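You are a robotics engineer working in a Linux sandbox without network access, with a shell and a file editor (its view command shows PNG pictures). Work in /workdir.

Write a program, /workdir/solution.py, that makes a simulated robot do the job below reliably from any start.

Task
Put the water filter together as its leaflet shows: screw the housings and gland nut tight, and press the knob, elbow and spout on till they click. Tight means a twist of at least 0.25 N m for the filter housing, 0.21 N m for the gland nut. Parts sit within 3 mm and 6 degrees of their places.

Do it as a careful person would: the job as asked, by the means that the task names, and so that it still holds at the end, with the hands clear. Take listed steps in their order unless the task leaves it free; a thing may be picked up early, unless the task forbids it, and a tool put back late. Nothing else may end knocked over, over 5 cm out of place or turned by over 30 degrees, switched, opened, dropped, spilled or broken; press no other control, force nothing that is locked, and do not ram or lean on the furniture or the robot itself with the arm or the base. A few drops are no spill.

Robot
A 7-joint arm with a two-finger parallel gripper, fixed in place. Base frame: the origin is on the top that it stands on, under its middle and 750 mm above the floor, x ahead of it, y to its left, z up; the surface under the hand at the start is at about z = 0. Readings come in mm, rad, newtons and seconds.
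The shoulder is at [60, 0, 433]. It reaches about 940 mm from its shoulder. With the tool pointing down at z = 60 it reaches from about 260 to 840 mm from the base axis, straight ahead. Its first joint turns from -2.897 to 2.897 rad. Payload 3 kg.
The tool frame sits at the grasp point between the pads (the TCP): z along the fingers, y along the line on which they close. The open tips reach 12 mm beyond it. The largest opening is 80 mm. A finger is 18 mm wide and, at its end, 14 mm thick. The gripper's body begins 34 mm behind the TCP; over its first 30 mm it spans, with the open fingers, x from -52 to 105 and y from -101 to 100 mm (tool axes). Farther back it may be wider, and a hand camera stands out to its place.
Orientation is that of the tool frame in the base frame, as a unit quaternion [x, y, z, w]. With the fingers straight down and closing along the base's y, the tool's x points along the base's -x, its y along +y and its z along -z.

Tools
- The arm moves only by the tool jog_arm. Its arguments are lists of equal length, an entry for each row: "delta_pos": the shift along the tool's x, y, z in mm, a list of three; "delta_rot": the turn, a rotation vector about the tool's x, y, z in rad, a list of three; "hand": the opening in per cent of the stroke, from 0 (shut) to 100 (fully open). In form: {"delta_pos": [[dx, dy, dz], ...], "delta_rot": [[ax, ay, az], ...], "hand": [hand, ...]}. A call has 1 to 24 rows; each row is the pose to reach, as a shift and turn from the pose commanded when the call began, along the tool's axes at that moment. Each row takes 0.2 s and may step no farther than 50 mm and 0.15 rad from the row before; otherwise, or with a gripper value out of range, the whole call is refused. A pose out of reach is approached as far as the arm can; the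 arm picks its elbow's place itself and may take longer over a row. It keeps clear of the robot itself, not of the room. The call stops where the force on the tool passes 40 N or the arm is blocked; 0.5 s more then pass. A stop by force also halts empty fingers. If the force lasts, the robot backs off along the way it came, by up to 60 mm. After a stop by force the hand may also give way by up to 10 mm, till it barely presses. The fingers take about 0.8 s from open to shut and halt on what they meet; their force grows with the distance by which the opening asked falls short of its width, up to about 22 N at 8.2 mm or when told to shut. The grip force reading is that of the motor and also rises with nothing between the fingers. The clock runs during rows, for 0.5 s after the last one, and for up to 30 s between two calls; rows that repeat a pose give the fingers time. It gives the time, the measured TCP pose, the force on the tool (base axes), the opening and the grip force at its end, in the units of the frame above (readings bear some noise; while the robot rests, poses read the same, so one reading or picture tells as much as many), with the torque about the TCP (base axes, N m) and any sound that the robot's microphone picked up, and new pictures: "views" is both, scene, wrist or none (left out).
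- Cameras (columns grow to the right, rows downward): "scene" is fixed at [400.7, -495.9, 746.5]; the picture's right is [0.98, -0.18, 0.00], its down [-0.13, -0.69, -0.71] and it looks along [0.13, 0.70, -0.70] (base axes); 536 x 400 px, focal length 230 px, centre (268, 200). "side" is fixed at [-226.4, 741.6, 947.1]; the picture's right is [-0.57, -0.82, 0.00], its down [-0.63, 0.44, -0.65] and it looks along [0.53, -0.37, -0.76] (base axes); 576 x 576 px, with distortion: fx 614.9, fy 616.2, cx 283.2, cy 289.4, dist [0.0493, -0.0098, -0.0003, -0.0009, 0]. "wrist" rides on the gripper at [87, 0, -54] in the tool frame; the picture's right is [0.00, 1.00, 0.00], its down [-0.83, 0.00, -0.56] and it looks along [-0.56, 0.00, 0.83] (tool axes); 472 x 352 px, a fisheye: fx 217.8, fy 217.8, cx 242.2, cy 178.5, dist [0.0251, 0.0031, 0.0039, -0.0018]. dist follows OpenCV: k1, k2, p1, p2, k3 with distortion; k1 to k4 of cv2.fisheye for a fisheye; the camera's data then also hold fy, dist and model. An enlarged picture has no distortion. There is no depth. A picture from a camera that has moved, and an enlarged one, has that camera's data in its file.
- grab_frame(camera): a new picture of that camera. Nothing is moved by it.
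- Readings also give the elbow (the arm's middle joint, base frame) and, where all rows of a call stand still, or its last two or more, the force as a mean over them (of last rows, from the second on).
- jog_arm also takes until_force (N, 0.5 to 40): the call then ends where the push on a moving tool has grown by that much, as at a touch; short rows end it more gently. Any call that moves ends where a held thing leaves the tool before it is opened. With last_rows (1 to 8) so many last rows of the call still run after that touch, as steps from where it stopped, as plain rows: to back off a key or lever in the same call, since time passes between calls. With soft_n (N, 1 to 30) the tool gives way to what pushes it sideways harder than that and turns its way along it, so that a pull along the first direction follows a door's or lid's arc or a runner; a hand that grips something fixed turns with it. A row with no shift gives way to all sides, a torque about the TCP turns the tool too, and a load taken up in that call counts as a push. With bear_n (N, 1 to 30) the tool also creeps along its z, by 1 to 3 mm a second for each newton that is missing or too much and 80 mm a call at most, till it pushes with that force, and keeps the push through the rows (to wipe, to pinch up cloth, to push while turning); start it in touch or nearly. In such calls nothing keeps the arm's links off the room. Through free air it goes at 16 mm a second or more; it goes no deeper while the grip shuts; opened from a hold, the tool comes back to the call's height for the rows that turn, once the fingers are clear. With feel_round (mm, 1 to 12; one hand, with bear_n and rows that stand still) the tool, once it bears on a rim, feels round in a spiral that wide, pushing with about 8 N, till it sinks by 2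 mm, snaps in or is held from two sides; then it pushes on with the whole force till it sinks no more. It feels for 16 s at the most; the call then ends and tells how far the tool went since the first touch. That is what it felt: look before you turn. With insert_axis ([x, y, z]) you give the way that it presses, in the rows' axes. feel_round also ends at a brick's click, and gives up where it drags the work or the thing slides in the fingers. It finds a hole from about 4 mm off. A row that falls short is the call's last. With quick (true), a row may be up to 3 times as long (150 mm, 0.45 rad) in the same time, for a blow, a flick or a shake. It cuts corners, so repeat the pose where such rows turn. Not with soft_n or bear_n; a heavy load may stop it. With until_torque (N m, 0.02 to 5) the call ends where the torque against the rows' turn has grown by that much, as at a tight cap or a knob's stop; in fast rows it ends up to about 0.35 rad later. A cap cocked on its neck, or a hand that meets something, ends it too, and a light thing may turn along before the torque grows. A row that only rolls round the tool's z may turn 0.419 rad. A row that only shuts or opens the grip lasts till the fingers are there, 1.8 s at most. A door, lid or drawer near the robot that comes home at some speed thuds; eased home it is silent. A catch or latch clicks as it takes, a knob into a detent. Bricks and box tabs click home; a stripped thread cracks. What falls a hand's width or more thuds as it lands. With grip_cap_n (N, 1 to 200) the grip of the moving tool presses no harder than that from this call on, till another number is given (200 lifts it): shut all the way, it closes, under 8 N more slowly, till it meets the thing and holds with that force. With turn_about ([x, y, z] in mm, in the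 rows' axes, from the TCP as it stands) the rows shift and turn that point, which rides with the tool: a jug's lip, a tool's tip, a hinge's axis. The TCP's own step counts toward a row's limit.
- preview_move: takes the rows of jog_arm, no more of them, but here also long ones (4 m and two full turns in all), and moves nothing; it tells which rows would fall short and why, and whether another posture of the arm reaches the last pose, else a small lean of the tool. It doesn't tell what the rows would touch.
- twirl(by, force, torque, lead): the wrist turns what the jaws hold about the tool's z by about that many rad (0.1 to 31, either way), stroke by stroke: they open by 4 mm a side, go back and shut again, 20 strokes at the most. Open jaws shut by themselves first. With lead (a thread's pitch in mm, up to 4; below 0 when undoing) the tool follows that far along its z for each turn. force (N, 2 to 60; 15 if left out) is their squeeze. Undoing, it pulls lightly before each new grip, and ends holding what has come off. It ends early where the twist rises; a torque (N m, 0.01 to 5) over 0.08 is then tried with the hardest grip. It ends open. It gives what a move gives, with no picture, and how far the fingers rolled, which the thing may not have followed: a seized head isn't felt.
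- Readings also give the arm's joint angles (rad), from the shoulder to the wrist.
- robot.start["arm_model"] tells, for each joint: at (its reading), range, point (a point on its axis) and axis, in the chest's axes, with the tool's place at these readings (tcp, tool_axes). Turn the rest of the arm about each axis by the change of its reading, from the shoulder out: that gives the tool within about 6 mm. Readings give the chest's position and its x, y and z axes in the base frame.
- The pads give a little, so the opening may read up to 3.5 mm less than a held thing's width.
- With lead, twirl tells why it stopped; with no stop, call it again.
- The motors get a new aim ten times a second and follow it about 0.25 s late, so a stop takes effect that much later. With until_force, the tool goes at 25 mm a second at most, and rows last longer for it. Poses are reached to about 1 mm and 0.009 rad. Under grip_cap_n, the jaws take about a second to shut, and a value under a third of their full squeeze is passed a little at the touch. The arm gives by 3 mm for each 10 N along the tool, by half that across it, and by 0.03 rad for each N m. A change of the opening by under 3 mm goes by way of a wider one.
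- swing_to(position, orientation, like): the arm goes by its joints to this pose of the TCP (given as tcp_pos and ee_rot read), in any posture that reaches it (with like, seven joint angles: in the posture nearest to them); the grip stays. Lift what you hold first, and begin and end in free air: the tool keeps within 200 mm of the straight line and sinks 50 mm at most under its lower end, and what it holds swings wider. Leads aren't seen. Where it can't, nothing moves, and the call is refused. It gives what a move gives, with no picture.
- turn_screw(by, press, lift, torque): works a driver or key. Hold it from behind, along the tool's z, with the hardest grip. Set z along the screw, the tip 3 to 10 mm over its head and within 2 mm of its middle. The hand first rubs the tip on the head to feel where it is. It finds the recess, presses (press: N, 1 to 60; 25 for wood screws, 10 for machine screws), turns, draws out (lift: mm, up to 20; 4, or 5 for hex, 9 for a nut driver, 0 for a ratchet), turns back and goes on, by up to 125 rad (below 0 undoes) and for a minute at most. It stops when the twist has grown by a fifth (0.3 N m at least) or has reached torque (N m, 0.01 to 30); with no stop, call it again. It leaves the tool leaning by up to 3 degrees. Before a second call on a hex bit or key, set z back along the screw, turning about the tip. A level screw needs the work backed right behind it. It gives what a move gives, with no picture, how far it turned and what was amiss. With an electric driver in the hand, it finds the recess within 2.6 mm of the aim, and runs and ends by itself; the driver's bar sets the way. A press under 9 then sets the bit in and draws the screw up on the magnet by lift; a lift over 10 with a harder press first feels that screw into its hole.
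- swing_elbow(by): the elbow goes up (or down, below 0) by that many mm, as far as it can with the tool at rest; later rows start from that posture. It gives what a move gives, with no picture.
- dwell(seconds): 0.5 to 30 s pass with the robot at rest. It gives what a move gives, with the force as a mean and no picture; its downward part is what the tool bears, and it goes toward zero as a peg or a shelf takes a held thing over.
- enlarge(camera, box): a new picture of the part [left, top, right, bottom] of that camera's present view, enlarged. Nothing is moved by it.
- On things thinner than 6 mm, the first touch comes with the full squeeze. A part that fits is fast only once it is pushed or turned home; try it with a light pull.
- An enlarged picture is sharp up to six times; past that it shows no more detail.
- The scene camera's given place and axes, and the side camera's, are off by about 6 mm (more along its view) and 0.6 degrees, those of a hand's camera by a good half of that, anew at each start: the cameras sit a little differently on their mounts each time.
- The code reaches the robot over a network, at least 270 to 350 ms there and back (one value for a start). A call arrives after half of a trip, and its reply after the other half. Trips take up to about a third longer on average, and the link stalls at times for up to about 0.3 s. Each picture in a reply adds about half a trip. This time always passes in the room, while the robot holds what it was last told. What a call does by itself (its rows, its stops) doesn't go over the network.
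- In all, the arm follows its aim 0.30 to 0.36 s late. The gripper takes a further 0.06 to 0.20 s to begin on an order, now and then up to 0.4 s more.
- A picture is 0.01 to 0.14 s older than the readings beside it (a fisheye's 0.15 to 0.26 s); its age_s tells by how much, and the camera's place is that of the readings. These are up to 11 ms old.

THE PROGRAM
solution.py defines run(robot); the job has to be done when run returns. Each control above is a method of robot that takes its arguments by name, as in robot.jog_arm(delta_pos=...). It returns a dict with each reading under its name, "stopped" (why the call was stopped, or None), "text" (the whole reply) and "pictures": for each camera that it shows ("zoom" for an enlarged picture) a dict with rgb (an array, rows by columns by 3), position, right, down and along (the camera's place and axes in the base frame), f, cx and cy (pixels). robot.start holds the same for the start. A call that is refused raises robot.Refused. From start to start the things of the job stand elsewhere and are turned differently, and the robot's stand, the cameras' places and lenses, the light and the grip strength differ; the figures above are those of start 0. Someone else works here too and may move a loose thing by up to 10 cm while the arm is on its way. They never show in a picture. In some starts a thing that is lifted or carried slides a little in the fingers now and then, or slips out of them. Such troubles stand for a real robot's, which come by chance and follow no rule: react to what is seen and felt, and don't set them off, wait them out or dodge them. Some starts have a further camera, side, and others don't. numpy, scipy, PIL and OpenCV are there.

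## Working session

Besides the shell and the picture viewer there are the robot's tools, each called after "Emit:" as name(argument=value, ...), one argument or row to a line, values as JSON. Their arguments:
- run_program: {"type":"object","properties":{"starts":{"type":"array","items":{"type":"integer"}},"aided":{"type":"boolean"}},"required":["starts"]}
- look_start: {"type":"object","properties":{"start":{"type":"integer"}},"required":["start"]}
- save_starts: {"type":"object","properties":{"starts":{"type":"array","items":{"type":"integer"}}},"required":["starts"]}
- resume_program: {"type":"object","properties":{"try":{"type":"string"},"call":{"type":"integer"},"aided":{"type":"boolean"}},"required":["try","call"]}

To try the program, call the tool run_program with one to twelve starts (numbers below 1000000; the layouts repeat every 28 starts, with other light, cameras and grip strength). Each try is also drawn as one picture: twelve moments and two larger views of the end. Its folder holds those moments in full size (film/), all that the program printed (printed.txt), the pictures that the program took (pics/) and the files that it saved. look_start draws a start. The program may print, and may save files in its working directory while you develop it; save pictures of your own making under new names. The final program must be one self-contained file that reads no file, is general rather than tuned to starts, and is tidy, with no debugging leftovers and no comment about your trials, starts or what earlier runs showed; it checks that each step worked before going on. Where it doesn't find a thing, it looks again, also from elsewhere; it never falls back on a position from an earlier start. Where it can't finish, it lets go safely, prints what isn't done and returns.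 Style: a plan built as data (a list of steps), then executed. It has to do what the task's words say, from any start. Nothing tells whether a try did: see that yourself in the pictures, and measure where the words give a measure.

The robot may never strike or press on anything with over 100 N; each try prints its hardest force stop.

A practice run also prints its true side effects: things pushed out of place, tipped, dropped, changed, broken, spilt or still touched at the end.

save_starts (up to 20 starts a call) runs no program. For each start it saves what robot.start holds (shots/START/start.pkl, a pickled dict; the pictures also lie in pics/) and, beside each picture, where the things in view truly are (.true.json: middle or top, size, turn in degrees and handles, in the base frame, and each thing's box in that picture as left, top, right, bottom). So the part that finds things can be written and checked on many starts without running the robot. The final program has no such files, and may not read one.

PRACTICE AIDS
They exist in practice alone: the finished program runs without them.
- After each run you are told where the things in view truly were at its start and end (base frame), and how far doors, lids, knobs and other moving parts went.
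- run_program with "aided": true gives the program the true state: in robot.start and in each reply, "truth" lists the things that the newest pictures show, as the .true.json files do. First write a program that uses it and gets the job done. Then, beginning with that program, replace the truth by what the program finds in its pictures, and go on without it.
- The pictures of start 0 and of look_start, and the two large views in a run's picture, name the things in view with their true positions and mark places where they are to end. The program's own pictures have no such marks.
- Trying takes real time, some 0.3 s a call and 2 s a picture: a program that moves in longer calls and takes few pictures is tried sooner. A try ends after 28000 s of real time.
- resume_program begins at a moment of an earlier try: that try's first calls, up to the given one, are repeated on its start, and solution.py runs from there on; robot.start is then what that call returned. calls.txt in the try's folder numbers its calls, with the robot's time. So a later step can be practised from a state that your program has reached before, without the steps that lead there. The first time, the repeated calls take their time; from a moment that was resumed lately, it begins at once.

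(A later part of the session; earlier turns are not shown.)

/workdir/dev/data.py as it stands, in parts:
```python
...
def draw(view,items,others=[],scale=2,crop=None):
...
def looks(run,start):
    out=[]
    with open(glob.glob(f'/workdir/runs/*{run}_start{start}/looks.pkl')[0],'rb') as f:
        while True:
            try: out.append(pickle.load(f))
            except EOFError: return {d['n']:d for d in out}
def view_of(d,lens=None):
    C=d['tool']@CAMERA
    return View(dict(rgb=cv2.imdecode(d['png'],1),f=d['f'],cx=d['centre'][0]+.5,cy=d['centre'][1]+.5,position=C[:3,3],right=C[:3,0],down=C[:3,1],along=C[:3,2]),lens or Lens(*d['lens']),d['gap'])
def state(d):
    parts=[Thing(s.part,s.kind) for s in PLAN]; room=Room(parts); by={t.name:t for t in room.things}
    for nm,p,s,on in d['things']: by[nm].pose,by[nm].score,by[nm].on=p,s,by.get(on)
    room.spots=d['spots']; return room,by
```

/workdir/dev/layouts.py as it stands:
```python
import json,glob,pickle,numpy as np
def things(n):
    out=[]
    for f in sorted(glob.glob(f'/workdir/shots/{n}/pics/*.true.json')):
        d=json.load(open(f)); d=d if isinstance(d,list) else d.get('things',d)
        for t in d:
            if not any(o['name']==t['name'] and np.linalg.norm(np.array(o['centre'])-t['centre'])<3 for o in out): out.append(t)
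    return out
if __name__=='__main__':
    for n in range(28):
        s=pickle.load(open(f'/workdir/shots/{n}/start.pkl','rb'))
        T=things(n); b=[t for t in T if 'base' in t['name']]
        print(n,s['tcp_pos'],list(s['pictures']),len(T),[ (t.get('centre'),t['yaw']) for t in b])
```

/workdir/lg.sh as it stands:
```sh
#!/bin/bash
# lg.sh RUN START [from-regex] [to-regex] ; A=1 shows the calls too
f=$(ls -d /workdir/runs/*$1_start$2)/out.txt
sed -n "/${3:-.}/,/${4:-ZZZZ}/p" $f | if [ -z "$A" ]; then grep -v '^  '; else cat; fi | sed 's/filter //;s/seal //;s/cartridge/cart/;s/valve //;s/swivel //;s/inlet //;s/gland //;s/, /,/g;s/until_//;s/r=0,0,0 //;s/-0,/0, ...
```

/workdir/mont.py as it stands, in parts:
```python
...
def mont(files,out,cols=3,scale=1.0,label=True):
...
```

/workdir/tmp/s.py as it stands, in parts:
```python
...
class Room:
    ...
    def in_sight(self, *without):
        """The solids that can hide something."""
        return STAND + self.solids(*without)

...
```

Emit:
run_program(
  starts=[12,3,9,0,4,16,24,10],
  aided=true,
)

```text
start 12: the program ran to its end; ended at 1838 s after 777 calls; force stops 0; side effects: none; picture: runs/031_start12/film.png
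truly, at the start (base frame, mm): seal ring middle [227.0, 121.0, 20.0], turned -91.0 degrees; white cartridge middle [363.0, 490.0, 43.0], turned 5.0 degrees; seal ring middle [225.0, 41.0, 20.0], turned -91.0 degrees; black cartridge middle [10.0, 481.0, 43.0], turned 140.0 degrees; seal ring middle [224.0, -39.0, 20.0], turned -91.0 degrees; orange cartridge middle [163.0, 708.0, 43.0], turned 89.0 degrees; valve spindle middle [410.0, -113.0, 22.0], turned -118.0 degrees; filter housing middle [189.0, 798.0, 60.0], turned 76.0 degrees; filter housing middle [376.0, 714.0, 60.0], turned -127.0 degrees; filter housing middle [107.0, 502.0, 60.0], turned -71.0 degrees; gland nut middle [340.0, -116.0, 7.0], turned -111.0 degrees; valve knob middle [480.0, 114.0, 10.0], turned -85.0 degrees; swivel spout middle [389.0, -4.0, 86.0], turned 179.0 degrees; inlet elbow middle [257.0, -126.0, 8.0], turned -95.0 degrees; filter parts board middle [308.0, 39.0, 22.0], turned -91.0 degrees; water filter leaflet middle [549.0, 423.0, 133.0], turned -97.0 degrees
truly, at the end (base frame, mm): seal ring middle [262.0, 294.0, 34.0], turned -171.0 degrees; white cartridge middle [264.0, 458.0, 91.0], turned 15.0 degrees; seal ring middle [263.0, 376.0, 34.0], turned -174.0 degrees; black cartridge middle [263.0, 376.0, 91.0], turned 100.0 degrees; seal ring middle [264.0, 458.0, 34.0], turned -100.0 degrees; orange cartridge middle [263.0, 294.0, 91.0], turned 48.0 degrees; valve spindle middle [237.0, 218.0, 54.0], turned -50.0 degrees; filter housing middle [264.0, 458.0, 96.0], turned 57.0 degrees; filter housing middle [263.0, 376.0, 96.0], turned -158.0 degrees; filter housing middle [263.0, 294.0, 96.0], turned -126.0 degrees; gland nut middle [236.0, 218.0, 46.0], turned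 -17.0 degrees; valve knob middle [237.0, 218.0, 73.0], turned -95.0 degrees; swivel spout middle [266.0, -74.0, 15.0], turned 153.0 degrees; inlet elbow middle [264.0, 529.0, 52.0], turned -90.0 degrees; filter parts board middle [310.0, 37.0, 22.0], turned -91.0 degrees
swivel spout: the swivel spout would not go on
swivel spout: the hand cannot get at the swivel spout
swivel spout: the hand cannot get at the swivel spout
swivel spout: the hand cannot get at the swivel spout
Stopped: the hand cannot get at the swivel spout
Not done: swivel spout, press it in

start 3: the program ran to its end; ended at 1630 s after 680 calls; force stops 0; side effects: none; picture: runs/031_start3/film.png
truly, at the start (base frame, mm): seal ring middle [172.0, -164.0, 20.0], turned 179.0 degrees; white cartridge middle [766.0, -27.0, 43.0], turned -68.0 degrees; seal ring middle [93.0, -162.0, 20.0], turned 179.0 degrees; black cartridge middle [655.0, -395.0, 43.0], turned 33.0 degrees; seal ring middle [13.0, -160.0, 20.0], turned 179.0 degrees; orange cartridge middle [508.0, -110.0, 43.0], turned -32.0 degrees; valve spindle middle [288.0, -326.0, 22.0], turned 160.0 degrees; filter housing middle [700.0, -117.0, 60.0], turned 79.0 degrees; filter housing middle [643.0, -282.0, 60.0], turned 78.0 degrees; filter housing middle [743.0, -303.0, 60.0], turned -56.0 degrees; gland nut middle [386.0, -315.0, 7.0], turned 32.0 degrees; valve knob middle [-66.0, -212.0, 10.0], turned -65.0 degrees; swivel spout middle [47.0, -326.0, 86.0], turned 89.0 degrees; inlet elbow middle [185.0, -325.0, 18.0], turned 163.0 degrees; filter parts board middle [91.0, -245.0, 22.0], turned 179.0 degrees; water filter leaflet middle [363.0, -530.0, 133.0], turned -178.0 degrees
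truly, at the end (base frame, mm): seal ring middle [427.0, -213.0, 34.0], turned -141.0 degrees; white cartridge middle [509.0, -212.0, 91.0], turned -97.0 degrees; seal ring middle [509.0, -212.0, 34.0], turned -141.0 degrees; black cartridge middle [427.0, -213.0, 91.0], turned 5.0 degrees; seal ring middle [345.0, -213.0, 34.0], turned -132.0 degrees; orange cartridge middle [345.0, -213.0, 91.0], turned -71.0 degrees; valve spindle middle [269.0, -188.0, 54.0], turned -110.0 degrees; filter housing middle [427.0, -213.0, 96.0], turned 49.0 degrees; filter housing middle [345.0, -214.0, 96.0], turned 59.0 degrees; filter housing middle [509.0, -213.0, 96.0], turned -81.0 degrees; gland nut middle [269.0, -188.0, 46.0], turned 120.0 degrees; valve knob middle [269.0, -188.0, 73.0], turned 26.0 degrees; swivel spout middle [76.0, -190.0, 18.0], turned 96.0 degrees; inlet elbow middle [580.0, -212.0, 52.0], turned -178.0 degrees; filter parts board middle [91.0, -244.0, 22.0], turned 179.0 degrees
seal ring 2: the seal ring 2 could not be carried to its place
seal ring 2: the seal ring 2 could not be carried to its place
swivel spout: the swivel spout would not go on
swivel spout: the hand cannot get at the swivel spout
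swivel spout: the hand cannot get at the swivel spout
swivel spout: the hand cannot get at the swivel spout
Stopped: the hand cannot get at the swivel spout
Not done: swivel spout, press it in

start 9: the program ran to its end; ended at 694 s after 308 calls; force stops 0; side effects: none; picture: runs/031_start9/film.png
truly, at the start (base frame, mm): seal ring middle [202.0, -204.0, 20.0], turned -84.0 degrees; white cartridge middle [397.0, 157.0, 43.0], turned -142.0 degrees; seal ring middle [211.0, -284.0, 20.0], turned -84.0 degrees; black cartridge middle [396.0, 281.0, 43.0], turned -10.0 degrees; seal ring middle [219.0, -363.0, 20.0], turned -84.0 degrees; orange cartridge middle [514.0, 398.0, 43.0], turned -26.0 degrees; valve spindle middle [365.0, 59.0, 22.0], turned -80.0 degrees; filter housing middle [355.0, 366.0, 60.0], turned -159.0 degrees; filter housing middle [145.0, 335.0, 60.0], turned -90.0 degrees; filter housing middle [31.0, 404.0, 60.0], turned -126.0 degrees; gland nut middle [307.0, -436.0, 7.0], turned -94.0 degrees; valve knob middle [333.0, -255.0, 20.0], turned 24.0 degrees; swivel spout middle [379.0, -307.0, 86.0], turned -174.0 degrees; inlet elbow middle [482.0, -249.0, 8.0], turned 151.0 degrees; water filter leaflet middle [552.0, 64.0, 133.0], turned -89.0 degrees; filter parts board middle [293.0, -275.0, 22.0], turned -84.0 degrees
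truly, at the end (base frame, mm): seal ring middle [255.0, 79.0, 34.0], turned -37.0 degrees; white cartridge middle [251.0, 162.0, 91.0], turned 152.0 degrees; seal ring middle [259.0, -2.0, 34.0], turned -97.0 degrees; black cartridge middle [255.0, 80.0, 91.0], turned 112.0 degrees; seal ring middle [251.0, 161.0, 34.0], turned -47.0 degrees; orange cartridge middle [259.0, -2.0, 91.0], turned 66.0 degrees; valve spindle middle [365.0, 59.0, 22.0], turned -80.0 degrees; filter housing middle [355.0, 366.0, 60.0], turned -159.0 degrees; filter housing middle [251.0, 162.0, 96.0], turned -97.0 degrees; filter housing middle [31.0, 404.0, 60.0], turned -166.0 degrees; gland nut middle [307.0, -436.0, 7.0], turned -94.0 degrees; valve knob middle [333.0, -255.0, 20.0], turned 24.0 degrees; swivel spout middle [379.0, -307.0, 86.0], turned -174.0 degrees; inlet elbow middle [482.0, -249.0, 8.0], turned 151.0 degrees; level float middle [205.0, 590.0, 45.0], turned -90.0 degrees; seedling plug middle [205.0, 638.0, 33.0], turned 98.0 degrees
filter housing 2: the filter housing 2 could not be carried to its place
filter housing 2: the filter housing 2 could not be carried to its place
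filter housing 2: the filter housing 2 could not be carried to its place
filter housing 2: the filter housing 2 could not be carried to its place
Stopped: the filter housing 2 could not be carried to its place
Not done: filter housing 2, screw it tight
Not done: filter housing 3, screw it tight
Not done: valve spindle, stand it in the valve
Not done: gland nut, screw it tight
Not done: valve knob, press it on
Not done: inlet elbow, press it in
Not done: swivel spout, press it in

start 0: the program ran to its end; ended at 1030 s after 427 calls; force stops 0; side effects: none; picture: runs/031_start0/film.png
truly, at the start (base frame, mm): seal ring middle [287.0, -13.0, 20.0], turned -103.0 degrees; white cartridge middle [64.0, 453.0, 43.0], turned -124.0 degrees; seal ring middle [270.0, -91.0, 20.0], turned -103.0 degrees; black cartridge middle [326.0, 598.0, 43.0], turned 14.0 degrees; seal ring middle [252.0, -169.0, 20.0], turned -103.0 degrees; orange cartridge middle [382.0, 427.0, 43.0], turned 23.0 degrees; valve spindle middle [168.0, -245.0, 22.0], turned -122.0 degrees; filter housing middle [237.0, 677.0, 60.0], turned -158.0 degrees; filter housing middle [347.0, 518.0, 60.0], turned 32.0 degrees; filter housing middle [353.0, 683.0, 60.0], turned 45.0 degrees; gland nut middle [90.0, -143.0, 7.0], turned 77.0 degrees; valve knob middle [377.0, -195.0, 20.0], turned 86.0 degrees; swivel spout middle [421.0, -169.0, 86.0], turned 167.0 degrees; inlet elbow middle [378.0, -60.0, 18.0], turned -39.0 degrees; water filter leaflet middle [538.0, 275.0, 133.0], turned -90.0 degrees; filter base middle [265.0, 260.0, 32.0], turned -90.0 degrees
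truly, at the end (base frame, mm): seal ring middle [264.0, 196.0, 34.0], turned -120.0 degrees; white cartridge middle [264.0, 360.0, 91.0], turned -164.0 degrees; seal ring middle [264.0, 361.0, 34.0], turned -90.0 degrees; black cartridge middle [264.0, 278.0, 91.0], turned -46.0 degrees; seal ring middle [264.0, 277.0, 34.0], turned -50.0 degrees; orange cartridge middle [265.0, 196.0, 91.0], turned -106.0 degrees; filter housing middle [264.0, 196.0, 96.0], turned -116.0 degrees; filter housing middle [264.0, 278.0, 96.0], turned 12.0 degrees; filter housing middle [264.0, 360.0, 96.0], turned 15.0 degrees; gland nut middle [90.0, -143.0, 7.0], turned 77.0 degrees; valve knob middle [377.0, -195.0, 20.0], turned 86.0 degrees; swivel spout middle [421.0, -169.0, 86.0], turned 167.0 degrees; inlet elbow middle [378.0, -60.0, 18.0], turned -39.0 degrees; filler cap middle [370.0, 790.0, 8.0], turned -90.0 degrees; water filter leaflet middle [538.0, 275.0, 133.0], turned -90.0 degrees; grow dome middle [280.0, 768.0, 19.0], turned -90.0 degrees
gland nut: the hand cannot get at the gland nut
gland nut: the hand cannot get at the gland nut
gland nut: the hand cannot get at the gland nut
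gland nut: the hand cannot get at the gland nut
Stopped: the hand cannot get at the gland nut
Not done: gland nut, screw it tight
Not done: valve knob, press it on
Not done: inlet elbow, press it in
Not done: swivel spout, press it in

start 4: the program ran to its end; ended at 1696 s after 802 calls; force stops 0; side effects: none; picture: runs/031_start4/film.png
truly, at the start (base frame, mm): seal ring middle [30.0, -253.0, 20.0], turned -124.0 degrees; white cartridge middle [524.0, -16.0, 43.0], turned 31.0 degrees; seal ring middle [-15.0, -319.0, 20.0], turned -124.0 degrees; black cartridge middle [351.0, 272.0, 43.0], turned -141.0 degrees; seal ring middle [-60.0, -385.0, 20.0], turned -124.0 degrees; orange cartridge middle [473.0, 94.0, 43.0], turned 124.0 degrees; valve spindle middle [297.0, -309.0, 22.0], turned 55.0 degrees; filter housing middle [212.0, 128.0, 60.0], turned -35.0 degrees; filter housing middle [635.0, 184.0, 60.0], turned -150.0 degrees; filter housing middle [533.0, 235.0, 60.0], turned -65.0 degrees; gland nut middle [28.0, -461.0, 17.0], turned 56.0 degrees; valve knob middle [-30.0, -446.0, 20.0], turned -38.0 degrees; swivel spout middle [98.0, -446.0, 86.0], turned 146.0 degrees; inlet elbow middle [115.0, -488.0, 13.0], turned 123.0 degrees; water filter leaflet middle [568.0, -215.0, 133.0], turned -131.0 degrees; filter base middle [301.0, -74.0, 32.0], turned -135.0 degrees
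truly, at the end (base frame, mm): seal ring middle [256.0, -120.0, 34.0], turned -46.0 degrees; white cartridge middle [373.0, -5.0, 91.0], turned 116.0 degrees; seal ring middle [372.0, -5.0, 34.0], turned 4.0 degrees; black cartridge middle [315.0, -63.0, 91.0], turned -86.0 degrees; seal ring middle [314.0, -63.0, 34.0], turned 24.0 degrees; orange cartridge middle [256.0, -120.0, 91.0], turned 158.0 degrees; valve spindle middle [297.0, -309.0, 22.0], turned 55.0 degrees; filter housing middle [212.0, 128.0, 60.0], turned -35.0 degrees; filter housing middle [314.0, -62.0, 96.0], turned -104.0 degrees; filter housing middle [373.0, -5.0, 96.0], turned -109.0 degrees; gland nut middle [28.0, -461.0, 17.0], turned 56.0 degrees; valve knob middle [-30.0, -446.0, 20.0], turned -38.0 degrees; swivel spout middle [98.0, -446.0, 86.0], turned 146.0 degrees; inlet elbow middle [115.0, -488.0, 13.0], turned 123.0 degrees; filter base middle [302.0, -75.0, 32.0], turned -135.0 degrees
white cartridge: the white cartridge could not be carried to its place
filter housing 3: the filter housing 3 could not be gripped
filter housing 3: the filter housing 3 could not be gripped
filter housing 3: the filter housing 3 could not be gripped
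filter housing 3: the filter housing 3 could not be gripped
Stopped: the filter housing 3 could not be gripped
Not done: filter housing 3, screw it tight
Not done: valve spindle, stand it in the valve
Not done: gland nut, screw it tight
Not done: valve knob, press it on
Not done: inlet elbow, press it in
Not done: swivel spout, press it in

start 16: the program ran to its end; ended at 1586 s after 649 calls; force stops 0; side effects: none; picture: runs/031_start16/film.png
truly, at the start (base frame, mm): seal ring middle [235.0, -68.0, 20.0], turned -139.0 degrees; white cartridge middle [726.0, 216.0, 43.0], turned 148.0 degrees; seal ring middle [175.0, -120.0, 20.0], turned -139.0 degrees; black cartridge middle [627.0, 233.0, 43.0], turned 143.0 degrees; seal ring middle [115.0, -173.0, 20.0], turned -139.0 degrees; orange cartridge middle [599.0, 64.0, 43.0], turned -60.0 degrees; valve spindle middle [288.0, -106.0, 32.0], turned 12.0 degrees; filter housing middle [447.0, 257.0, 60.0], turned -43.0 degrees; filter housing middle [779.0, 145.0, 60.0], turned 55.0 degrees; filter housing middle [850.0, 265.0, 60.0], turned 171.0 degrees; gland nut middle [246.0, -144.0, 17.0], turned -64.0 degrees; valve knob middle [174.0, -320.0, 14.0], turned -65.0 degrees; swivel spout middle [252.0, -272.0, 86.0], turned 131.0 degrees; inlet elbow middle [380.0, -289.0, 8.0], turned -36.0 degrees; water filter leaflet middle [643.0, -136.0, 133.0], turned -140.0 degrees; filter parts board middle [229.0, -182.0, 22.0], turned -139.0 degrees
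truly, at the end (base frame, mm): seal ring middle [509.0, 138.0, 34.0], turned 145.0 degrees; white cartridge middle [509.0, 138.0, 91.0], turned 152.0 degrees; seal ring middle [451.0, 80.0, 34.0], turned -125.0 degrees; black cartridge middle [451.0, 80.0, 91.0], turned 149.0 degrees; seal ring middle [393.0, 22.0, 34.0], turned -115.0 degrees; orange cartridge middle [393.0, 22.0, 91.0], turned -66.0 degrees; valve spindle middle [321.0, -14.0, 54.0], turned 35.0 degrees; filter housing middle [452.0, 80.0, 96.0], turned -66.0 degrees; filter housing middle [509.0, 138.0, 96.0], turned 52.0 degrees; filter housing middle [394.0, 22.0, 96.0], turned 3.0 degrees; gland nut middle [322.0, -14.0, 46.0], turned -61.0 degrees; valve knob middle [298.0, -74.0, 21.0], turned -54.0 degrees; swivel spout middle [252.0, -272.0, 86.0], turned 131.0 degrees; inlet elbow middle [380.0, -289.0, 8.0], turned -36.0 degrees; filter parts board middle [229.0, -182.0, 22.0], turned -139.0 degrees; filter base middle [439.0, 67.0, 32.0], turned -135.0 degrees
valve knob: the hand cannot get at the valve knob
valve knob: the valve knob would not go on
valve knob: the hand cannot get at the valve knob
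valve knob: the hand cannot get at the valve knob
Stopped: the hand cannot get at the valve knob
Not done: valve knob, press it on
Not done: inlet elbow, press it in
Not done: swivel spout, press it in

start 24: the program ran to its end; ended at 1177 s after 449 calls; force stops 90, the hardest at 44 N; side effects: none; picture: runs/031_start24/film.png
truly, at the start (base frame, mm): seal ring middle [203.0, -322.0, 20.0], turned -93.0 degrees; white cartridge middle [371.0, 142.0, 43.0], turned -136.0 degrees; seal ring middle [199.0, -402.0, 20.0], turned -93.0 degrees; black cartridge middle [264.0, 231.0, 43.0], turned -136.0 degrees; seal ring middle [195.0, -482.0, 20.0], turned -93.0 degrees; orange cartridge middle [192.0, 219.0, 43.0], turned 159.0 degrees; valve spindle middle [366.0, -263.0, 7.0], turned 177.0 degrees; filter housing middle [382.0, 19.0, 60.0], turned 127.0 degrees; filter housing middle [382.0, 323.0, 60.0], turned -80.0 degrees; filter housing middle [127.0, 298.0, 60.0], turned 69.0 degrees; gland nut middle [313.0, -294.0, 17.0], turned 90.0 degrees; valve knob middle [361.0, -228.0, 10.0], turned -151.0 degrees; swivel spout middle [361.0, -452.0, 86.0], turned 177.0 degrees; inlet elbow middle [250.0, -542.0, 8.0], turned -162.0 degrees; water filter leaflet middle [545.0, 68.0, 133.0], turned -87.0 degrees; filter base middle [265.0, -40.0, 32.0], turned -90.0 degrees
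truly, at the end (base frame, mm): seal ring middle [316.0, -72.0, 34.0], turned 12.0 degrees; white cartridge middle [279.0, 87.0, 91.0], turned -132.0 degrees; seal ring middle [279.0, 88.0, 34.0], turned 83.0 degrees; black cartridge middle [297.0, 8.0, 91.0], turned 178.0 degrees; seal ring middle [297.0, 8.0, 34.0], turned 93.0 degrees; orange cartridge middle [316.0, -72.0, 91.0], turned 60.0 degrees; valve spindle middle [366.0, -263.0, 7.0], turned 177.0 degrees; filter housing middle [382.0, 19.0, 60.0], turned 127.0 degrees; filter housing middle [297.0, 8.0, 101.0], turned 144.0 degrees; filter housing middle [279.0, 88.0, 96.0], turned 43.0 degrees; gland nut middle [313.0, -294.0, 17.0], turned 90.0 degrees; valve knob middle [361.0, -228.0, 10.0], turned -151.0 degrees; swivel spout middle [361.0, -452.0, 86.0], turned 177.0 degrees; inlet elbow middle [250.0, -542.0, 8.0], turned -162.0 degrees; filter base middle [301.0, -10.0, 32.0], turned -77.0 degrees; water filter leaflet middle [545.0, 68.0, 133.0], turned -87.0 degrees
filter housing 2: row 1 steps farther than a row can; nothing moved
filter housing 2: the fingers met something beside the filter housing 2
filter housing 2: the fingers met something beside the filter housing 2
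filter housing 2: the fingers met something beside the filter housing 2
Stopped: the fingers met something beside the filter housing 2
Not done: filter housing 2, screw it tight
Not done: filter housing 3, screw it tight
Not done: valve spindle, stand it in the valve
Not done: gland nut, screw it tight
Not done: valve knob, press it on
Not done: inlet elbow, press it in
Not done: swivel spout, press it in

start 10: the program ran to its end; ended at 1081 s after 555 calls; force stops 0; side effects: none; picture: runs/031_start10/film.png
truly, at the start (base frame, mm): seal ring middle [27.0, -286.0, 20.0], turned -140.0 degrees; white cartridge middle [570.0, -115.0, 43.0], turned 93.0 degrees; seal ring middle [-34.0, -337.0, 20.0], turned -140.0 degrees; black cartridge middle [291.0, 242.0, 43.0], turned -70.0 degrees; seal ring middle [-96.0, -388.0, 20.0], turned -140.0 degrees; orange cartridge middle [461.0, 9.0, 43.0], turned -138.0 degrees; valve spindle middle [80.0, -400.0, 32.0], turned -86.0 degrees; filter housing middle [294.0, -250.0, 60.0], turned -100.0 degrees; filter housing middle [220.0, 111.0, 60.0], turned -145.0 degrees; filter housing middle [597.0, -10.0, 60.0], turned 9.0 degrees; gland nut middle [168.0, -390.0, 14.0], turned -60.0 degrees; valve knob middle [-198.0, -337.0, 10.0], turned -70.0 degrees; swivel spout middle [38.0, -491.0, 86.0], turned 130.0 degrees; inlet elbow middle [-79.0, -492.0, 12.0], turned -170.0 degrees; water filter leaflet middle [428.0, -356.0, 133.0], turned -132.0 degrees; filter base middle [230.0, -145.0, 32.0], turned -135.0 degrees
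truly, at the end (base frame, mm): seal ring middle [185.0, -185.0, 34.0], turned -103.0 degrees; white cartridge middle [297.0, -66.0, 91.0], turned 1.0 degrees; seal ring middle [297.0, -65.0, 34.0], turned -104.0 degrees; black cartridge middle [242.0, -125.0, 91.0], turned -93.0 degrees; seal ring middle [241.0, -125.0, 34.0], turned -163.0 degrees; orange cartridge middle [185.0, -185.0, 91.0], turned -81.0 degrees; valve spindle middle [80.0, -400.0, 32.0], turned -86.0 degrees; filter housing middle [294.0, -250.0, 60.0], turned -100.0 degrees; filter housing middle [220.0, 111.0, 60.0], turned -145.0 degrees; filter housing middle [297.0, -65.0, 96.0], turned 94.0 degrees; gland nut middle [168.0, -390.0, 14.0], turned -60.0 degrees; valve knob middle [-198.0, -337.0, 10.0], turned -70.0 degrees; swivel spout middle [38.0, -491.0, 86.0], turned 130.0 degrees; inlet elbow middle [-79.0, -492.0, 12.0], turned -170.0 degrees; filter base middle [229.0, -138.0, 32.0], turned -133.0 degrees; level float middle [562.0, 272.0, 45.0], turned -135.0 degrees
filter housing 2: the filter housing 2 could not be gripped
filter housing 2: the filter housing 2 could not be gripped
filter housing 2: the arm was stopped on its way
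filter housing 2: the filter housing 2 could not be gripped
Stopped: the filter housing 2 could not be gripped
Not done: filter housing 2, screw it tight
Not done: filter housing 3, screw it tight
Not done: valve spindle, stand it in the valve
Not done: gland nut, screw it tight
Not done: valve knob, press it on
Not done: inlet elbow, press it in
Not done: swivel spout, press it in
```

```bash
cd /workdir
./lg.sh 031 12 'STEP swivel' 'END'; ./lg.sh 031 3 'STEP swivel' 'END'
```

```text
STEP spout #624 t1506 cpu 74
PREP spout at (388.7,-36.3,10.0 y89 t0.0) err [0.6,1.1,0.0] tilt 1 cost 7 lean 0 w10 to base cpu 0
CONF #630 spout True s1.00 moved 0.1 (388.9,-36.2,10.0 y89 t0.0) err [0.5,1.2,0.0] tilt 1
CONF #633 spout True s1.00 moved 14.8 (390.0,-21.3,10.0 y92 t0.0) err [-0.1,16.0,0.0] tilt 1
SRCH #641 spout True s0.71 (389.2,-37.1,10.0 y89 t0.0) err [0.8,0.3,0.0] tilt 1 views 2 cpu 0.0
PREP spout at (389.2,-37.1,10.0 y89 t0.0) err [0.8,0.3,0.0] tilt 1 cost 7 lean 0 w10 to base cpu 0
CONF #645 spout True s1.00 moved 12.5 (389.7,-24.6,10.0 y91 t0.0) err [-0.0,12.8,0.0] tilt 1
PREP spout at (389.7,-24.6,10.0 y91 t0.0) err [-0.0,12.8,0.0] tilt 1 cost 6 lean 0 w10 to base cpu 0
CONF #649 spout True s1.00 moved 4.9 (389.7,-19.7,10.0 y90 t0.0) err [0.7,17.7,0.0] tilt 1
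CONF #652 spout True s1.00 moved 0.7 (389.9,-20.2,10.0 y91 t0.0) err [0.2,17.2,0.0] tilt 1
GRIP spout False gap 0.0 of 10 force 25.7
SRCH #661 spout True s0.71 (388.6,-37.3,10.0 y89 t0.0) err [0.3,0.0,0.0] tilt 1 views 2 cpu 0.0
PREP spout at (388.6,-37.3,10.0 y89 t0.0) err [0.3,0.0,0.0] tilt 1 cost 7 lean 0 w10 to base cpu 0
CONF #665 spout True s1.00 moved 1.7 (388.6,-35.6,10.0 y89 t0.0) err [0.2,1.8,0.0] tilt 1
CONF #668 spout True s1.00 moved 0.8 (388.9,-34.8,10.0 y90 t0.0) err [0.0,2.6,0.0] tilt 1
GRIP spout True gap 9.5 of 10 force 33.1
LOCA #674 base s0.38 by [-0.   0.5] -0.29 riders [0.3,0.2,0.0] [0.4,0.2,0.0] [0.5,0.2,0.0]
SIGHT #674 spout foot moved [0. 0. 0.] turned [0. 0. 0.] err [-2.6,-0.6,-0.4] tilt 1 (before err [-2.6,-0.6,-0.4] tilt 1) base moved [-0.   0.5] goal (291.6,217.9,32.0 y179 t0.0)
LOWER spout False dz 15.4 err [-1.7,10.2,-4.6] tilt 4
LOCA #684 base s0.36 by [ 0.1 -0. ] 0.09 riders [0.1,0.2,0.0] [0.4,0.2,0.0] [0.6,0.2,0.0]
SIGHT #684 spout foot moved [0. 0. 0.] turned [0. 0. 0.] err [-1.1,9.6,-4.2] tilt 3 (before err [-1.1,9.6,-4.2] tilt 3) base moved [ 0.1 -0. ] goal (291.9,217.9,32.0 y179 t0.0)
LOWER spout False dz 12.6 err [-2.9,16.5,-8.6] tilt 5
LOCA #694 base s0.35 by [-0.1 -0. ] 0.05 riders [-0.1,0.2,0.0] [0.2,0.2,0.0] [0.6,0.2,0.0]
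SIGHT #694 spout foot moved [0. 0. 0.] turned [0. 0. 0.] err [-2.3,17.1,-8.7] tilt 6 (before err [-2.3,17.1,-8.7] tilt 6) base moved [-0.1 -0. ] goal (291.9,217.9,32.0 y180 t0.0)
LOWER spout True dz -6.0 err [-1.2,16.5,-10.6] tilt 8
PRINT spout: the swivel spout would not go on
LOCA #709 board s0.59 by [0.2 1.3] -0.49 riders 
SIGHT #709 spout foot moved [0. 0. 0.] turned [0. 0. 0.] err [11.0,13.0,-10.2] tilt 8 (before err [11.0,13.0,-10.2] tilt 8) base moved [0. 0.] goal (388.6,-36.9,10.0 y134 t0.0)
LOWER spout True dz -3.5 err [11.3,12.1,-10.3] tilt 8
MOVED #713 spout [354.0,-24.0,93.0] -> [257.0,-69.0,30.0] tilt 85 tcp [387. -35. 131.]
MOVED #714 spout [257.0,-69.0,30.0] -> [266.0,-74.0,15.0] tilt 81 tcp [386. -36. 191.]
PREP spout at (388.6,-36.9,10.0 y134 t0.0) err [100.2,60.5,71.0] tilt 81 cost 6 lean 0 w10 to base cpu 0
CONF #720 spout False s0.00 moved 0.0 (388.6,-36.9,10.0 y134 t0.0) err [100.2,60.5,71.0] tilt 81
SRCH #726 spout True s0.45 (199.4,-163.6,23.0 y-2 t90.0) err [-31.0,-15.1,8.0] tilt 81 views 2 cpu 0.5
PRINT spout: the hand cannot get at the swivel spout
SRCH #734 spout True s0.56 (301.1,-149.7,23.0 y-164 t90.0) err [-17.0,-11.6,8.0] tilt 81 views 2 cpu 0.8
PREP spout at (301.1,-149.7,23.0 y-164 t90.0) err [-17.0,-11.6,8.0] tilt 81 cost 19 lean 50 w10 to base cpu 0
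CONF #738 spout True s1.00 moved 1.4 (298.1,-153.7,23.0 y-167 t90.0) err [-16.6,-13.0,8.0] tilt 81
CONF #741 spout False s0.00 moved 0.0 (298.1,-153.7,23.0 y-167 t90.0) err [-16.6,-13.0,8.0] tilt 81
SRCH #749 spout True s0.56 (355.7,-22.3,12.8 y-93 t83.7) err [12.4,23.2,4.5] tilt 81 views 2 cpu 0.8
PREP spout at (355.7,-22.3,12.8 y-93 t83.7) err [12.4,23.2,4.5] tilt 81 cost 25 lean 65 w10 to base cpu 0
CONF #755 spout True s1.00 moved 0.8 (357.0,-24.0,12.8 y-94 t83.7) err [13.2,23.0,4.5] tilt 81
SRCH #767 spout True s0.57 (358.4,-56.9,23.0 y-110 t90.0) err [10.0,12.1,8.0] tilt 81 views 2 cpu 0.8
PRINT spout: the hand cannot get at the swivel spout
SRCH #775 spout True s0.55 (359.0,-56.9,23.0 y-110 t90.0) err [10.5,12.3,8.0] tilt 81 views 2 cpu 0.8
PRINT spout: the hand cannot get at the swivel spout
PRINT Stopped: the hand cannot get at the spout
PRINT Not done: spout,press it in
END t1838 cpu 95
STEP spout #603 t1476 cpu 63
PREP spout at (14.5,-325.4,10.0 y-2 t0.0) err [-0.1,-0.3,0.0] tilt 1 cost 8 lean 0 w10 to base cpu 0
MOVED #605 elbow [185.0,-324.0,93.0] -> [580.0,-212.0,52.0] tilt 0 tcp [ 505. -450.  296.]
CONF #609 spout True s1.00 moved 0.8 (14.5,-325.0,10.0 y-1 t0.0) err [-0.1,0.4,0.0] tilt 1
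CONF #612 spout True s1.00 moved 2.8 (17.4,-325.1,10.0 y-1 t0.0) err [2.7,0.2,0.0] tilt 1
GRIP spout True gap 9.5 of 10 force 21.3
LOCA #618 base s0.41 by [0.5 0.1] 359.85 riders [-0.1,-1.4,0.0] [-0.1,-0.3,0.0] [-0.1,-0.3,0.0]
SIGHT #618 spout foot moved [-28.3   0.3   5.2] turned [ -0.2 -18.6   0. ] err [-0.4,5.2,1.5] tilt 1 (before err [-0.4,2.8,0.4] tilt 1) base moved [0.5 0.1] goal (268.9,-243.2,32.0 y90 t0.0)
LOWER spout True dz -3.0 err [-0.8,5.6,-1.0] tilt 20
LOCA #630 base s0.36 by [0.1 0.1] -359.96 riders [0.0,-1.2,0.0] [0.0,-0.2,0.0] [0.0,-0.2,0.0]
SIGHT #630 spout foot moved [0. 0. 0.] turned [0. 0. 0.] err [-1.2,6.1,0.4] tilt 21 (before err [-1.2,6.1,0.4] tilt 21) base moved [0.1 0.1] goal (269.0,-243.2,32.0 y90 t0.0)
LOWER spout True dz -3.0 err [-0.5,6.0,-0.0] tilt 21
LOCA #642 base s0.36 by [0.  0.1] 0.04 riders [0.0,-1.0,0.0] [0.0,-0.1,0.0] [0.0,-0.1,0.0]
SIGHT #642 spout foot moved [0. 0. 0.] turned [0. 0. 0.] err [-0.8,6.3,-0.3] tilt 21 (before err [-0.8,6.3,-0.3] tilt 21) base moved [0.  0.1] goal (269.1,-243.2,32.0 y90 t0.0)
LOWER spout True dz -3.0 err [-0.8,6.2,-0.0] tilt 21
PRINT spout: the swivel spout would not go on
MOVED #653 spout [270.0,-217.0,133.0] -> [76.0,-190.0,18.0] tilt 85 tcp [  26. -316.  204.]
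SRCH #661 spout True s0.51 (-4.9,-190.6,15.0 y90 t90.0) err [-4.8,31.5,-3.0] tilt 85 views 2 cpu 0.7
PRINT spout: the hand cannot get at the swivel spout
SRCH #669 spout True s0.54 (56.9,-274.3,23.0 y143 t90.0) err [0.8,-4.1,5.0] tilt 85 views 2 cpu 1.1
PRINT spout: the hand cannot get at the swivel spout
SRCH #678 spout True s0.58 (54.2,-273.0,23.0 y141 t90.0) err [0.3,-3.4,5.0] tilt 85 views 2 cpu 1.3
PRINT spout: the hand cannot get at the swivel spout
PRINT Stopped: the hand cannot get at the spout
PRINT Not done: spout,press it in
END t1630 cpu 82
```

```bash
cd /workdir && cat dev/data.py src/25_outline.py; cat mont.py
```

```text
import sys,glob,pickle,json,time
sys.path[:0]=['/workdir/tmp','/workdir/dev','/workdir']
import numpy as np, cv2
from mont import mont
from layouts import things
np.set_printoptions(precision=2,suppress=True,linewidth=200)
def survey(n):
    return pickle.load(open(sorted(glob.glob(f'/workdir/runs/*_start{n}/survey.pkl'))[-1],'rb'))
from s import *
def views_of(d, tags=('inner','outer')):
    lens=Lens(CAMERA.copy(),np.ones(3,np.float32)); V=[]
    for v in d['views']:
        if v['tag'] in tags: w=View(v['pic'],lens,80); w.tag=v['tag']; V.append(w)
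    return lens,V
def draw(view,items,others=[],scale=2,crop=None):
    im=cv2.resize(view.rgb,None,fx=scale,fy=scale,interpolation=cv2.INTER_CUBIC)
    for kind,pose in items:
        P=view.samples(kind.outline,pose)[0][view.visible(kind.outline,pose,others)]
        for u in (view.project(P)[0]+.5)*scale: im[int(u[1]):int(u[1])+2,int(u[0]):int(u[0])+2]=(255,0,255)
    if crop:
        u=((view.project(apply(items[0][1],items[0][0].middle))[0]+.5)*scale).astype(int); im=np.pad(im,((crop,crop),(crop,crop),(0,0))); u=np.clip(u,0,472*scale)
        im=im[u[1]:u[1]+2*crop,u[0]:u[0]+2*crop]
    return im
def show(T): return f'({T[0,3]:.1f},{T[1,3]:.1f},{T[2,3]:.1f}) yaw {heading(T[:3,0])/DEG:.1f} tilt {between(T[:3,2],Z)/DEG:.0f}'
def kit():
    return [Thing('ring',RING) for _ in range(3)]+[Thing('housing',HOUSING) for _ in range(3)]+[Thing(c,cartridge(k)) for c,k in (('orange','orange'),('black','black'),('white','pale'))]+[Thing(n,k) for n,k in (('spout',SPOUT),('knob',KNOB),('spindle',SPINDLE),('elbow',ELBOW),('nut',NUT))]
def centre(th,pose):
    c={'elbow':(8.5,0,20),'spout':(32.4,0,76)}.get(th.name,th.kind.middle); return apply(pose,c)
def error(th,pose,known):
    if pose is None: return 999,None
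    c=centre(th,pose); t=min((t for t in known if th.name in t['name']),key=lambda t:np.linalg.norm(c-t['centre'])); return np.linalg.norm(c-t['centre']),t
def residuals(kind,pairs,others=[]):
    """median outward offsets per solid and sort of edge; pairs=(view,pose)"""
    o=kind.outline; idx=np.concatenate([[k]*len(edge_samples(s)) for k,s in enumerate(kind.shape)]); R={}
    for v,pose in pairs:
        seen=v.visible(o,pose,others)
        if not seen.any(): continue
        P,N,_,border=v.samples(o,pose); off,st,px=v.edges(P[seen],N[seen],2.0)
        ax=np.array([kind.shape[k].pose[:3,2] for k in idx]); top=(o.second*ax).sum(-1)
        for k,t,fl,b,x,s_ in zip(idx[seen],top[seen],o.flank[seen],border[seen],off,st):
            R.setdefault((int(k),'flank' if fl and not t else ('top' if t>0 else 'bot' if t<0 else 'side')+('' if b else '-in')),[]).append((x,s_))
    for k in sorted({k for k,_ in R}):
        s=kind.shape[k]; print(f'  {k} r{s.half[0]:.1f} z{s.pose[2,3]-s.half[2]:.1f}..{s.pose[2,3]+s.half[2]:.1f}',' | '.join(f'{w} n{len(v)} {np.median([a[0] for a in v]):+.2f}~{np.median(np.abs(np.array(v)[:,0]-np.median(np.array(v)[:,0]))):.2f} s{np.median([a[1] for a in v]):.2f}' for (kk,w),v in sorted(R.items()) if kk==k))
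def load(path):
    d=pickle.load(open(path,'rb')); lens=Lens(*d['lens']); V=[]
    for p in d['pics']:
        C=p['tool']@CAMERA; V.append(View(dict(rgb=p['rgb'],f=p['f'],cx=p['centre'][0]+.5,cy=p['centre'][1]+.5,position=C[:3,3],right=C[:3,0],down=C[:3,1],along=C[:3,2]),lens,p['gap']))
    room=Room(kit())
    for th,(nm,p,s) in zip(room.things,d['things']): th.pose,th.score=p,s
    return d,lens,V,room
def looks(run,start):
    out=[]
    with open(glob.glob(f'/workdir/runs/*{run}_start{start}/looks.pkl')[0],'rb') as f:
        while True:
            try: out.append(pickle.load(f))
            except EOFError: return {d['n']:d for d in out}
def view_of(d,lens=None):
    C=d['tool']@CAMERA
    return View(dict(rgb=cv2.imdecode(d['png'],1),f=d['f'],cx=d['centre'][0]+.5,cy=d['centre'][1]+.5,position=C[:3,3],right=C[:3,0],down=C[:3,1],along=C[:3,2]),lens or Lens(*d['lens']),d['gap'])
def state(d):
    parts=[Thing(s.part,s.kind) for s in PLAN]; room=Room(parts); by={t.name:t for t in room.things}
    for nm,p,s,on in d['things']: by[nm].pose,by[nm].score,by[nm].on=p,s,by.get(on)
    room.spots=d['spots']; return room,by


# ---------------------------------------------------------------- how things look

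# Bounds on brightness, red over green and blue over green, as logarithms, against white.
COLOURS = {
    "blue": ((-9, -9, 0.2), (9, -0.14, 9)),
    "red": ((-9, 0.42, -0.36), (9, 9, 9)),
    "brass": ((-9, -9, -9), (9, 0.6, -0.46)),
    "orange": ((-9, 0.22, -0.65), (9, 0.7, -0.17)),
    "brown": ((-9, 0.14, -0.4), (9, 0.36, -0.08)),
    "wood": ((-9, 0, -0.5), (9, 0.36, -0.11)),
    "grey": ((-9, -0.12, -0.13), (9, 0.1, 0.14)),
    "chrome": ((-9, -0.5, -0.13), (9, 0.1, 0.6)),
    "pale": ((-0.85, -0.1, -0.19), (9, 0.12, 0.1)),
    "black": ((-9, -0.12, -0.2), (-0.9, 0.14, 0.12)),
    None: ((9, 9, 9), (9, 9, 9)),
}


def likeness(tones, bounds):
    """How well tones (..., 3) keep within a colour's bounds (..., 2, 3), from 0 to 1."""
    inside = np.minimum(tones - bounds[..., 0, :], bounds[..., 1, :] - tones) / np.float32((0.3, 0.08, 0.08))
    return np.clip(np.minimum(np.minimum(inside[..., 0], inside[..., 1]), inside[..., 2]) + 0.5, 0, 1)


def edge_samples(solid):
    """Rows of (point, direction, normals of the two faces, signed radius of a rounded edge), in the solid's frame."""
    def spread(half, pitch):
        count = int(np.clip(2 * half / pitch, 1, 24))
        return ((np.arange(count) + 0.5) / count * 2 - 1) * half

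    if not solid.round:
        axes, half = np.eye(3), solid.half - solid.bevel
        return [(axes[i] * t + half * (a * axes[i - 1] + b * axes[i - 2]), axes[i], a * axes[i - 1], b * axes[i - 2], radius)
                for i in range(3) for a in (-1, 1) for b in (-1, 1) for t in spread(half[i], 16)
                for radius in {-solid.bevel, solid.bevel}]
    radius, _, half = solid.half
    rims = [(radius * n + end * half * Z, np.cross(Z, n), n, end * min(half / 4, 1) * Z, 0)
            for end in ((-1, 1) if half > 0.1 else (1,)) for n in spin(spread(math.pi, min(4 / radius, 0.39))) @ X if solid.rims]
    return rims + [(z * Z, Z, 0 * Z, 0 * Z, side * radius) for z in spread(half, 3 + radius / 5) for side in (-1, 1) if half > 1.5]


class Outline:
    """Samples of the edges that a set of solids can show."""

    def __init__(self, solids):
        self.solids = solids
        rows = [(apply(solid.pose, point), *(solid.pose[:3, :3] @ v for v in vectors), radius,
                 0.45 * np.median(solid.half), COLOURS[solid.colour], solid.colour is not None)
                for solid in solids for point, *vectors, radius in edge_samples(solid)]
        (self.points, self.directions, self.first, self.second, self.flank,
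         self.inset, self.bounds, self.coloured) = (np.array(column) for column in zip(*rows))

    def seen_from(self, eye):
        """For eyes (..., 3): the samples, the outward normals square to the line of sight,
        which samples face the eye, and which of them border on the background."""
        sight = eye[..., None, :] - self.points
        across = sight - (sight * self.directions).sum(-1, keepdims=True) * self.directions
        near = np.minimum(np.abs(self.flank) / np.linalg.norm(across, axis=-1), 1)[..., None]
        aside = np.sign(self.flank)[:, None] * np.sqrt(1 - near ** 2)
        flank = near * unit(across) + aside * np.cross(self.directions, unit(across))
        points = self.points + np.abs(self.flank)[:, None] * flank
        normals = unit(np.cross(self.directions, eye[..., None, :] - points))
        rounded = self.flank != 0
        towards = np.where(rounded[:, None], flank, sight)
        first, second = (towards * self.first).sum(-1) >= 0, (towards * self.second).sum(-1) >= 0
        outward = np.where(rounded[:, None], flank, self.first + self.second)
        normals *= np.sign((normals * outward).sum(-1, keepdims=True))
        facing = np.where(rounded, first & second & (near[..., 0] < 1), first | second)
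        return points, normals, facing, rounded | (first != second)
import sys
from PIL import Image, ImageDraw
def mont(files,out,cols=3,scale=1.0,label=True):
    ims=[Image.open(f).convert('RGB') if isinstance(f,str) else Image.fromarray(f) for f in files]
    ims=[i.resize((int(i.width*scale),int(i.height*scale)),Image.LANCZOS) for i in ims]
    w=max(i.width for i in ims);h=max(i.height for i in ims)
    rows=(len(ims)+cols-1)//cols
    M=Image.new('RGB',(w*cols,h*rows))
    for k,i in enumerate(ims):
        if label:
            ImageDraw.Draw(i).text((3,3),(files[k][-28:] if isinstance(files[k],str) else str(k)),fill=(255,255,0))
        M.paste(i,((k%cols)*w,(k//cols)*h))
    M.save(out)
if __name__=='__main__':
    mont(sys.argv[4:],sys.argv[1],int(sys.argv[2]),float(sys.argv[3]))
```

```bash
cd /workdir && cat > tmp/v1.py <<'E'
import sys; sys.path.insert(0,'dev')
from data import *
run,start,name=sys.argv[1],int(sys.argv[2]),sys.argv[3]
L=looks(run,start); ims=[]
for n in map(int,sys.argv[4:]):
    d=L[n]; v=view_of(d); room,by=state(d); th=[t for t in room.things if name in t.name][0]
    ims.append(draw(v,[(th.kind,th.pose)],room.in_sight(th),scale=1))
mont(ims,'tmp/a.png',3,1.0)
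E
python3 tmp/v1.py 031 12 spout 630 633 641 645 674 684; cp tmp/a.png tmp/b.png; python3 tmp/v1.py 031 3 spout 609 612 618 630
```

```text
(no output)
```

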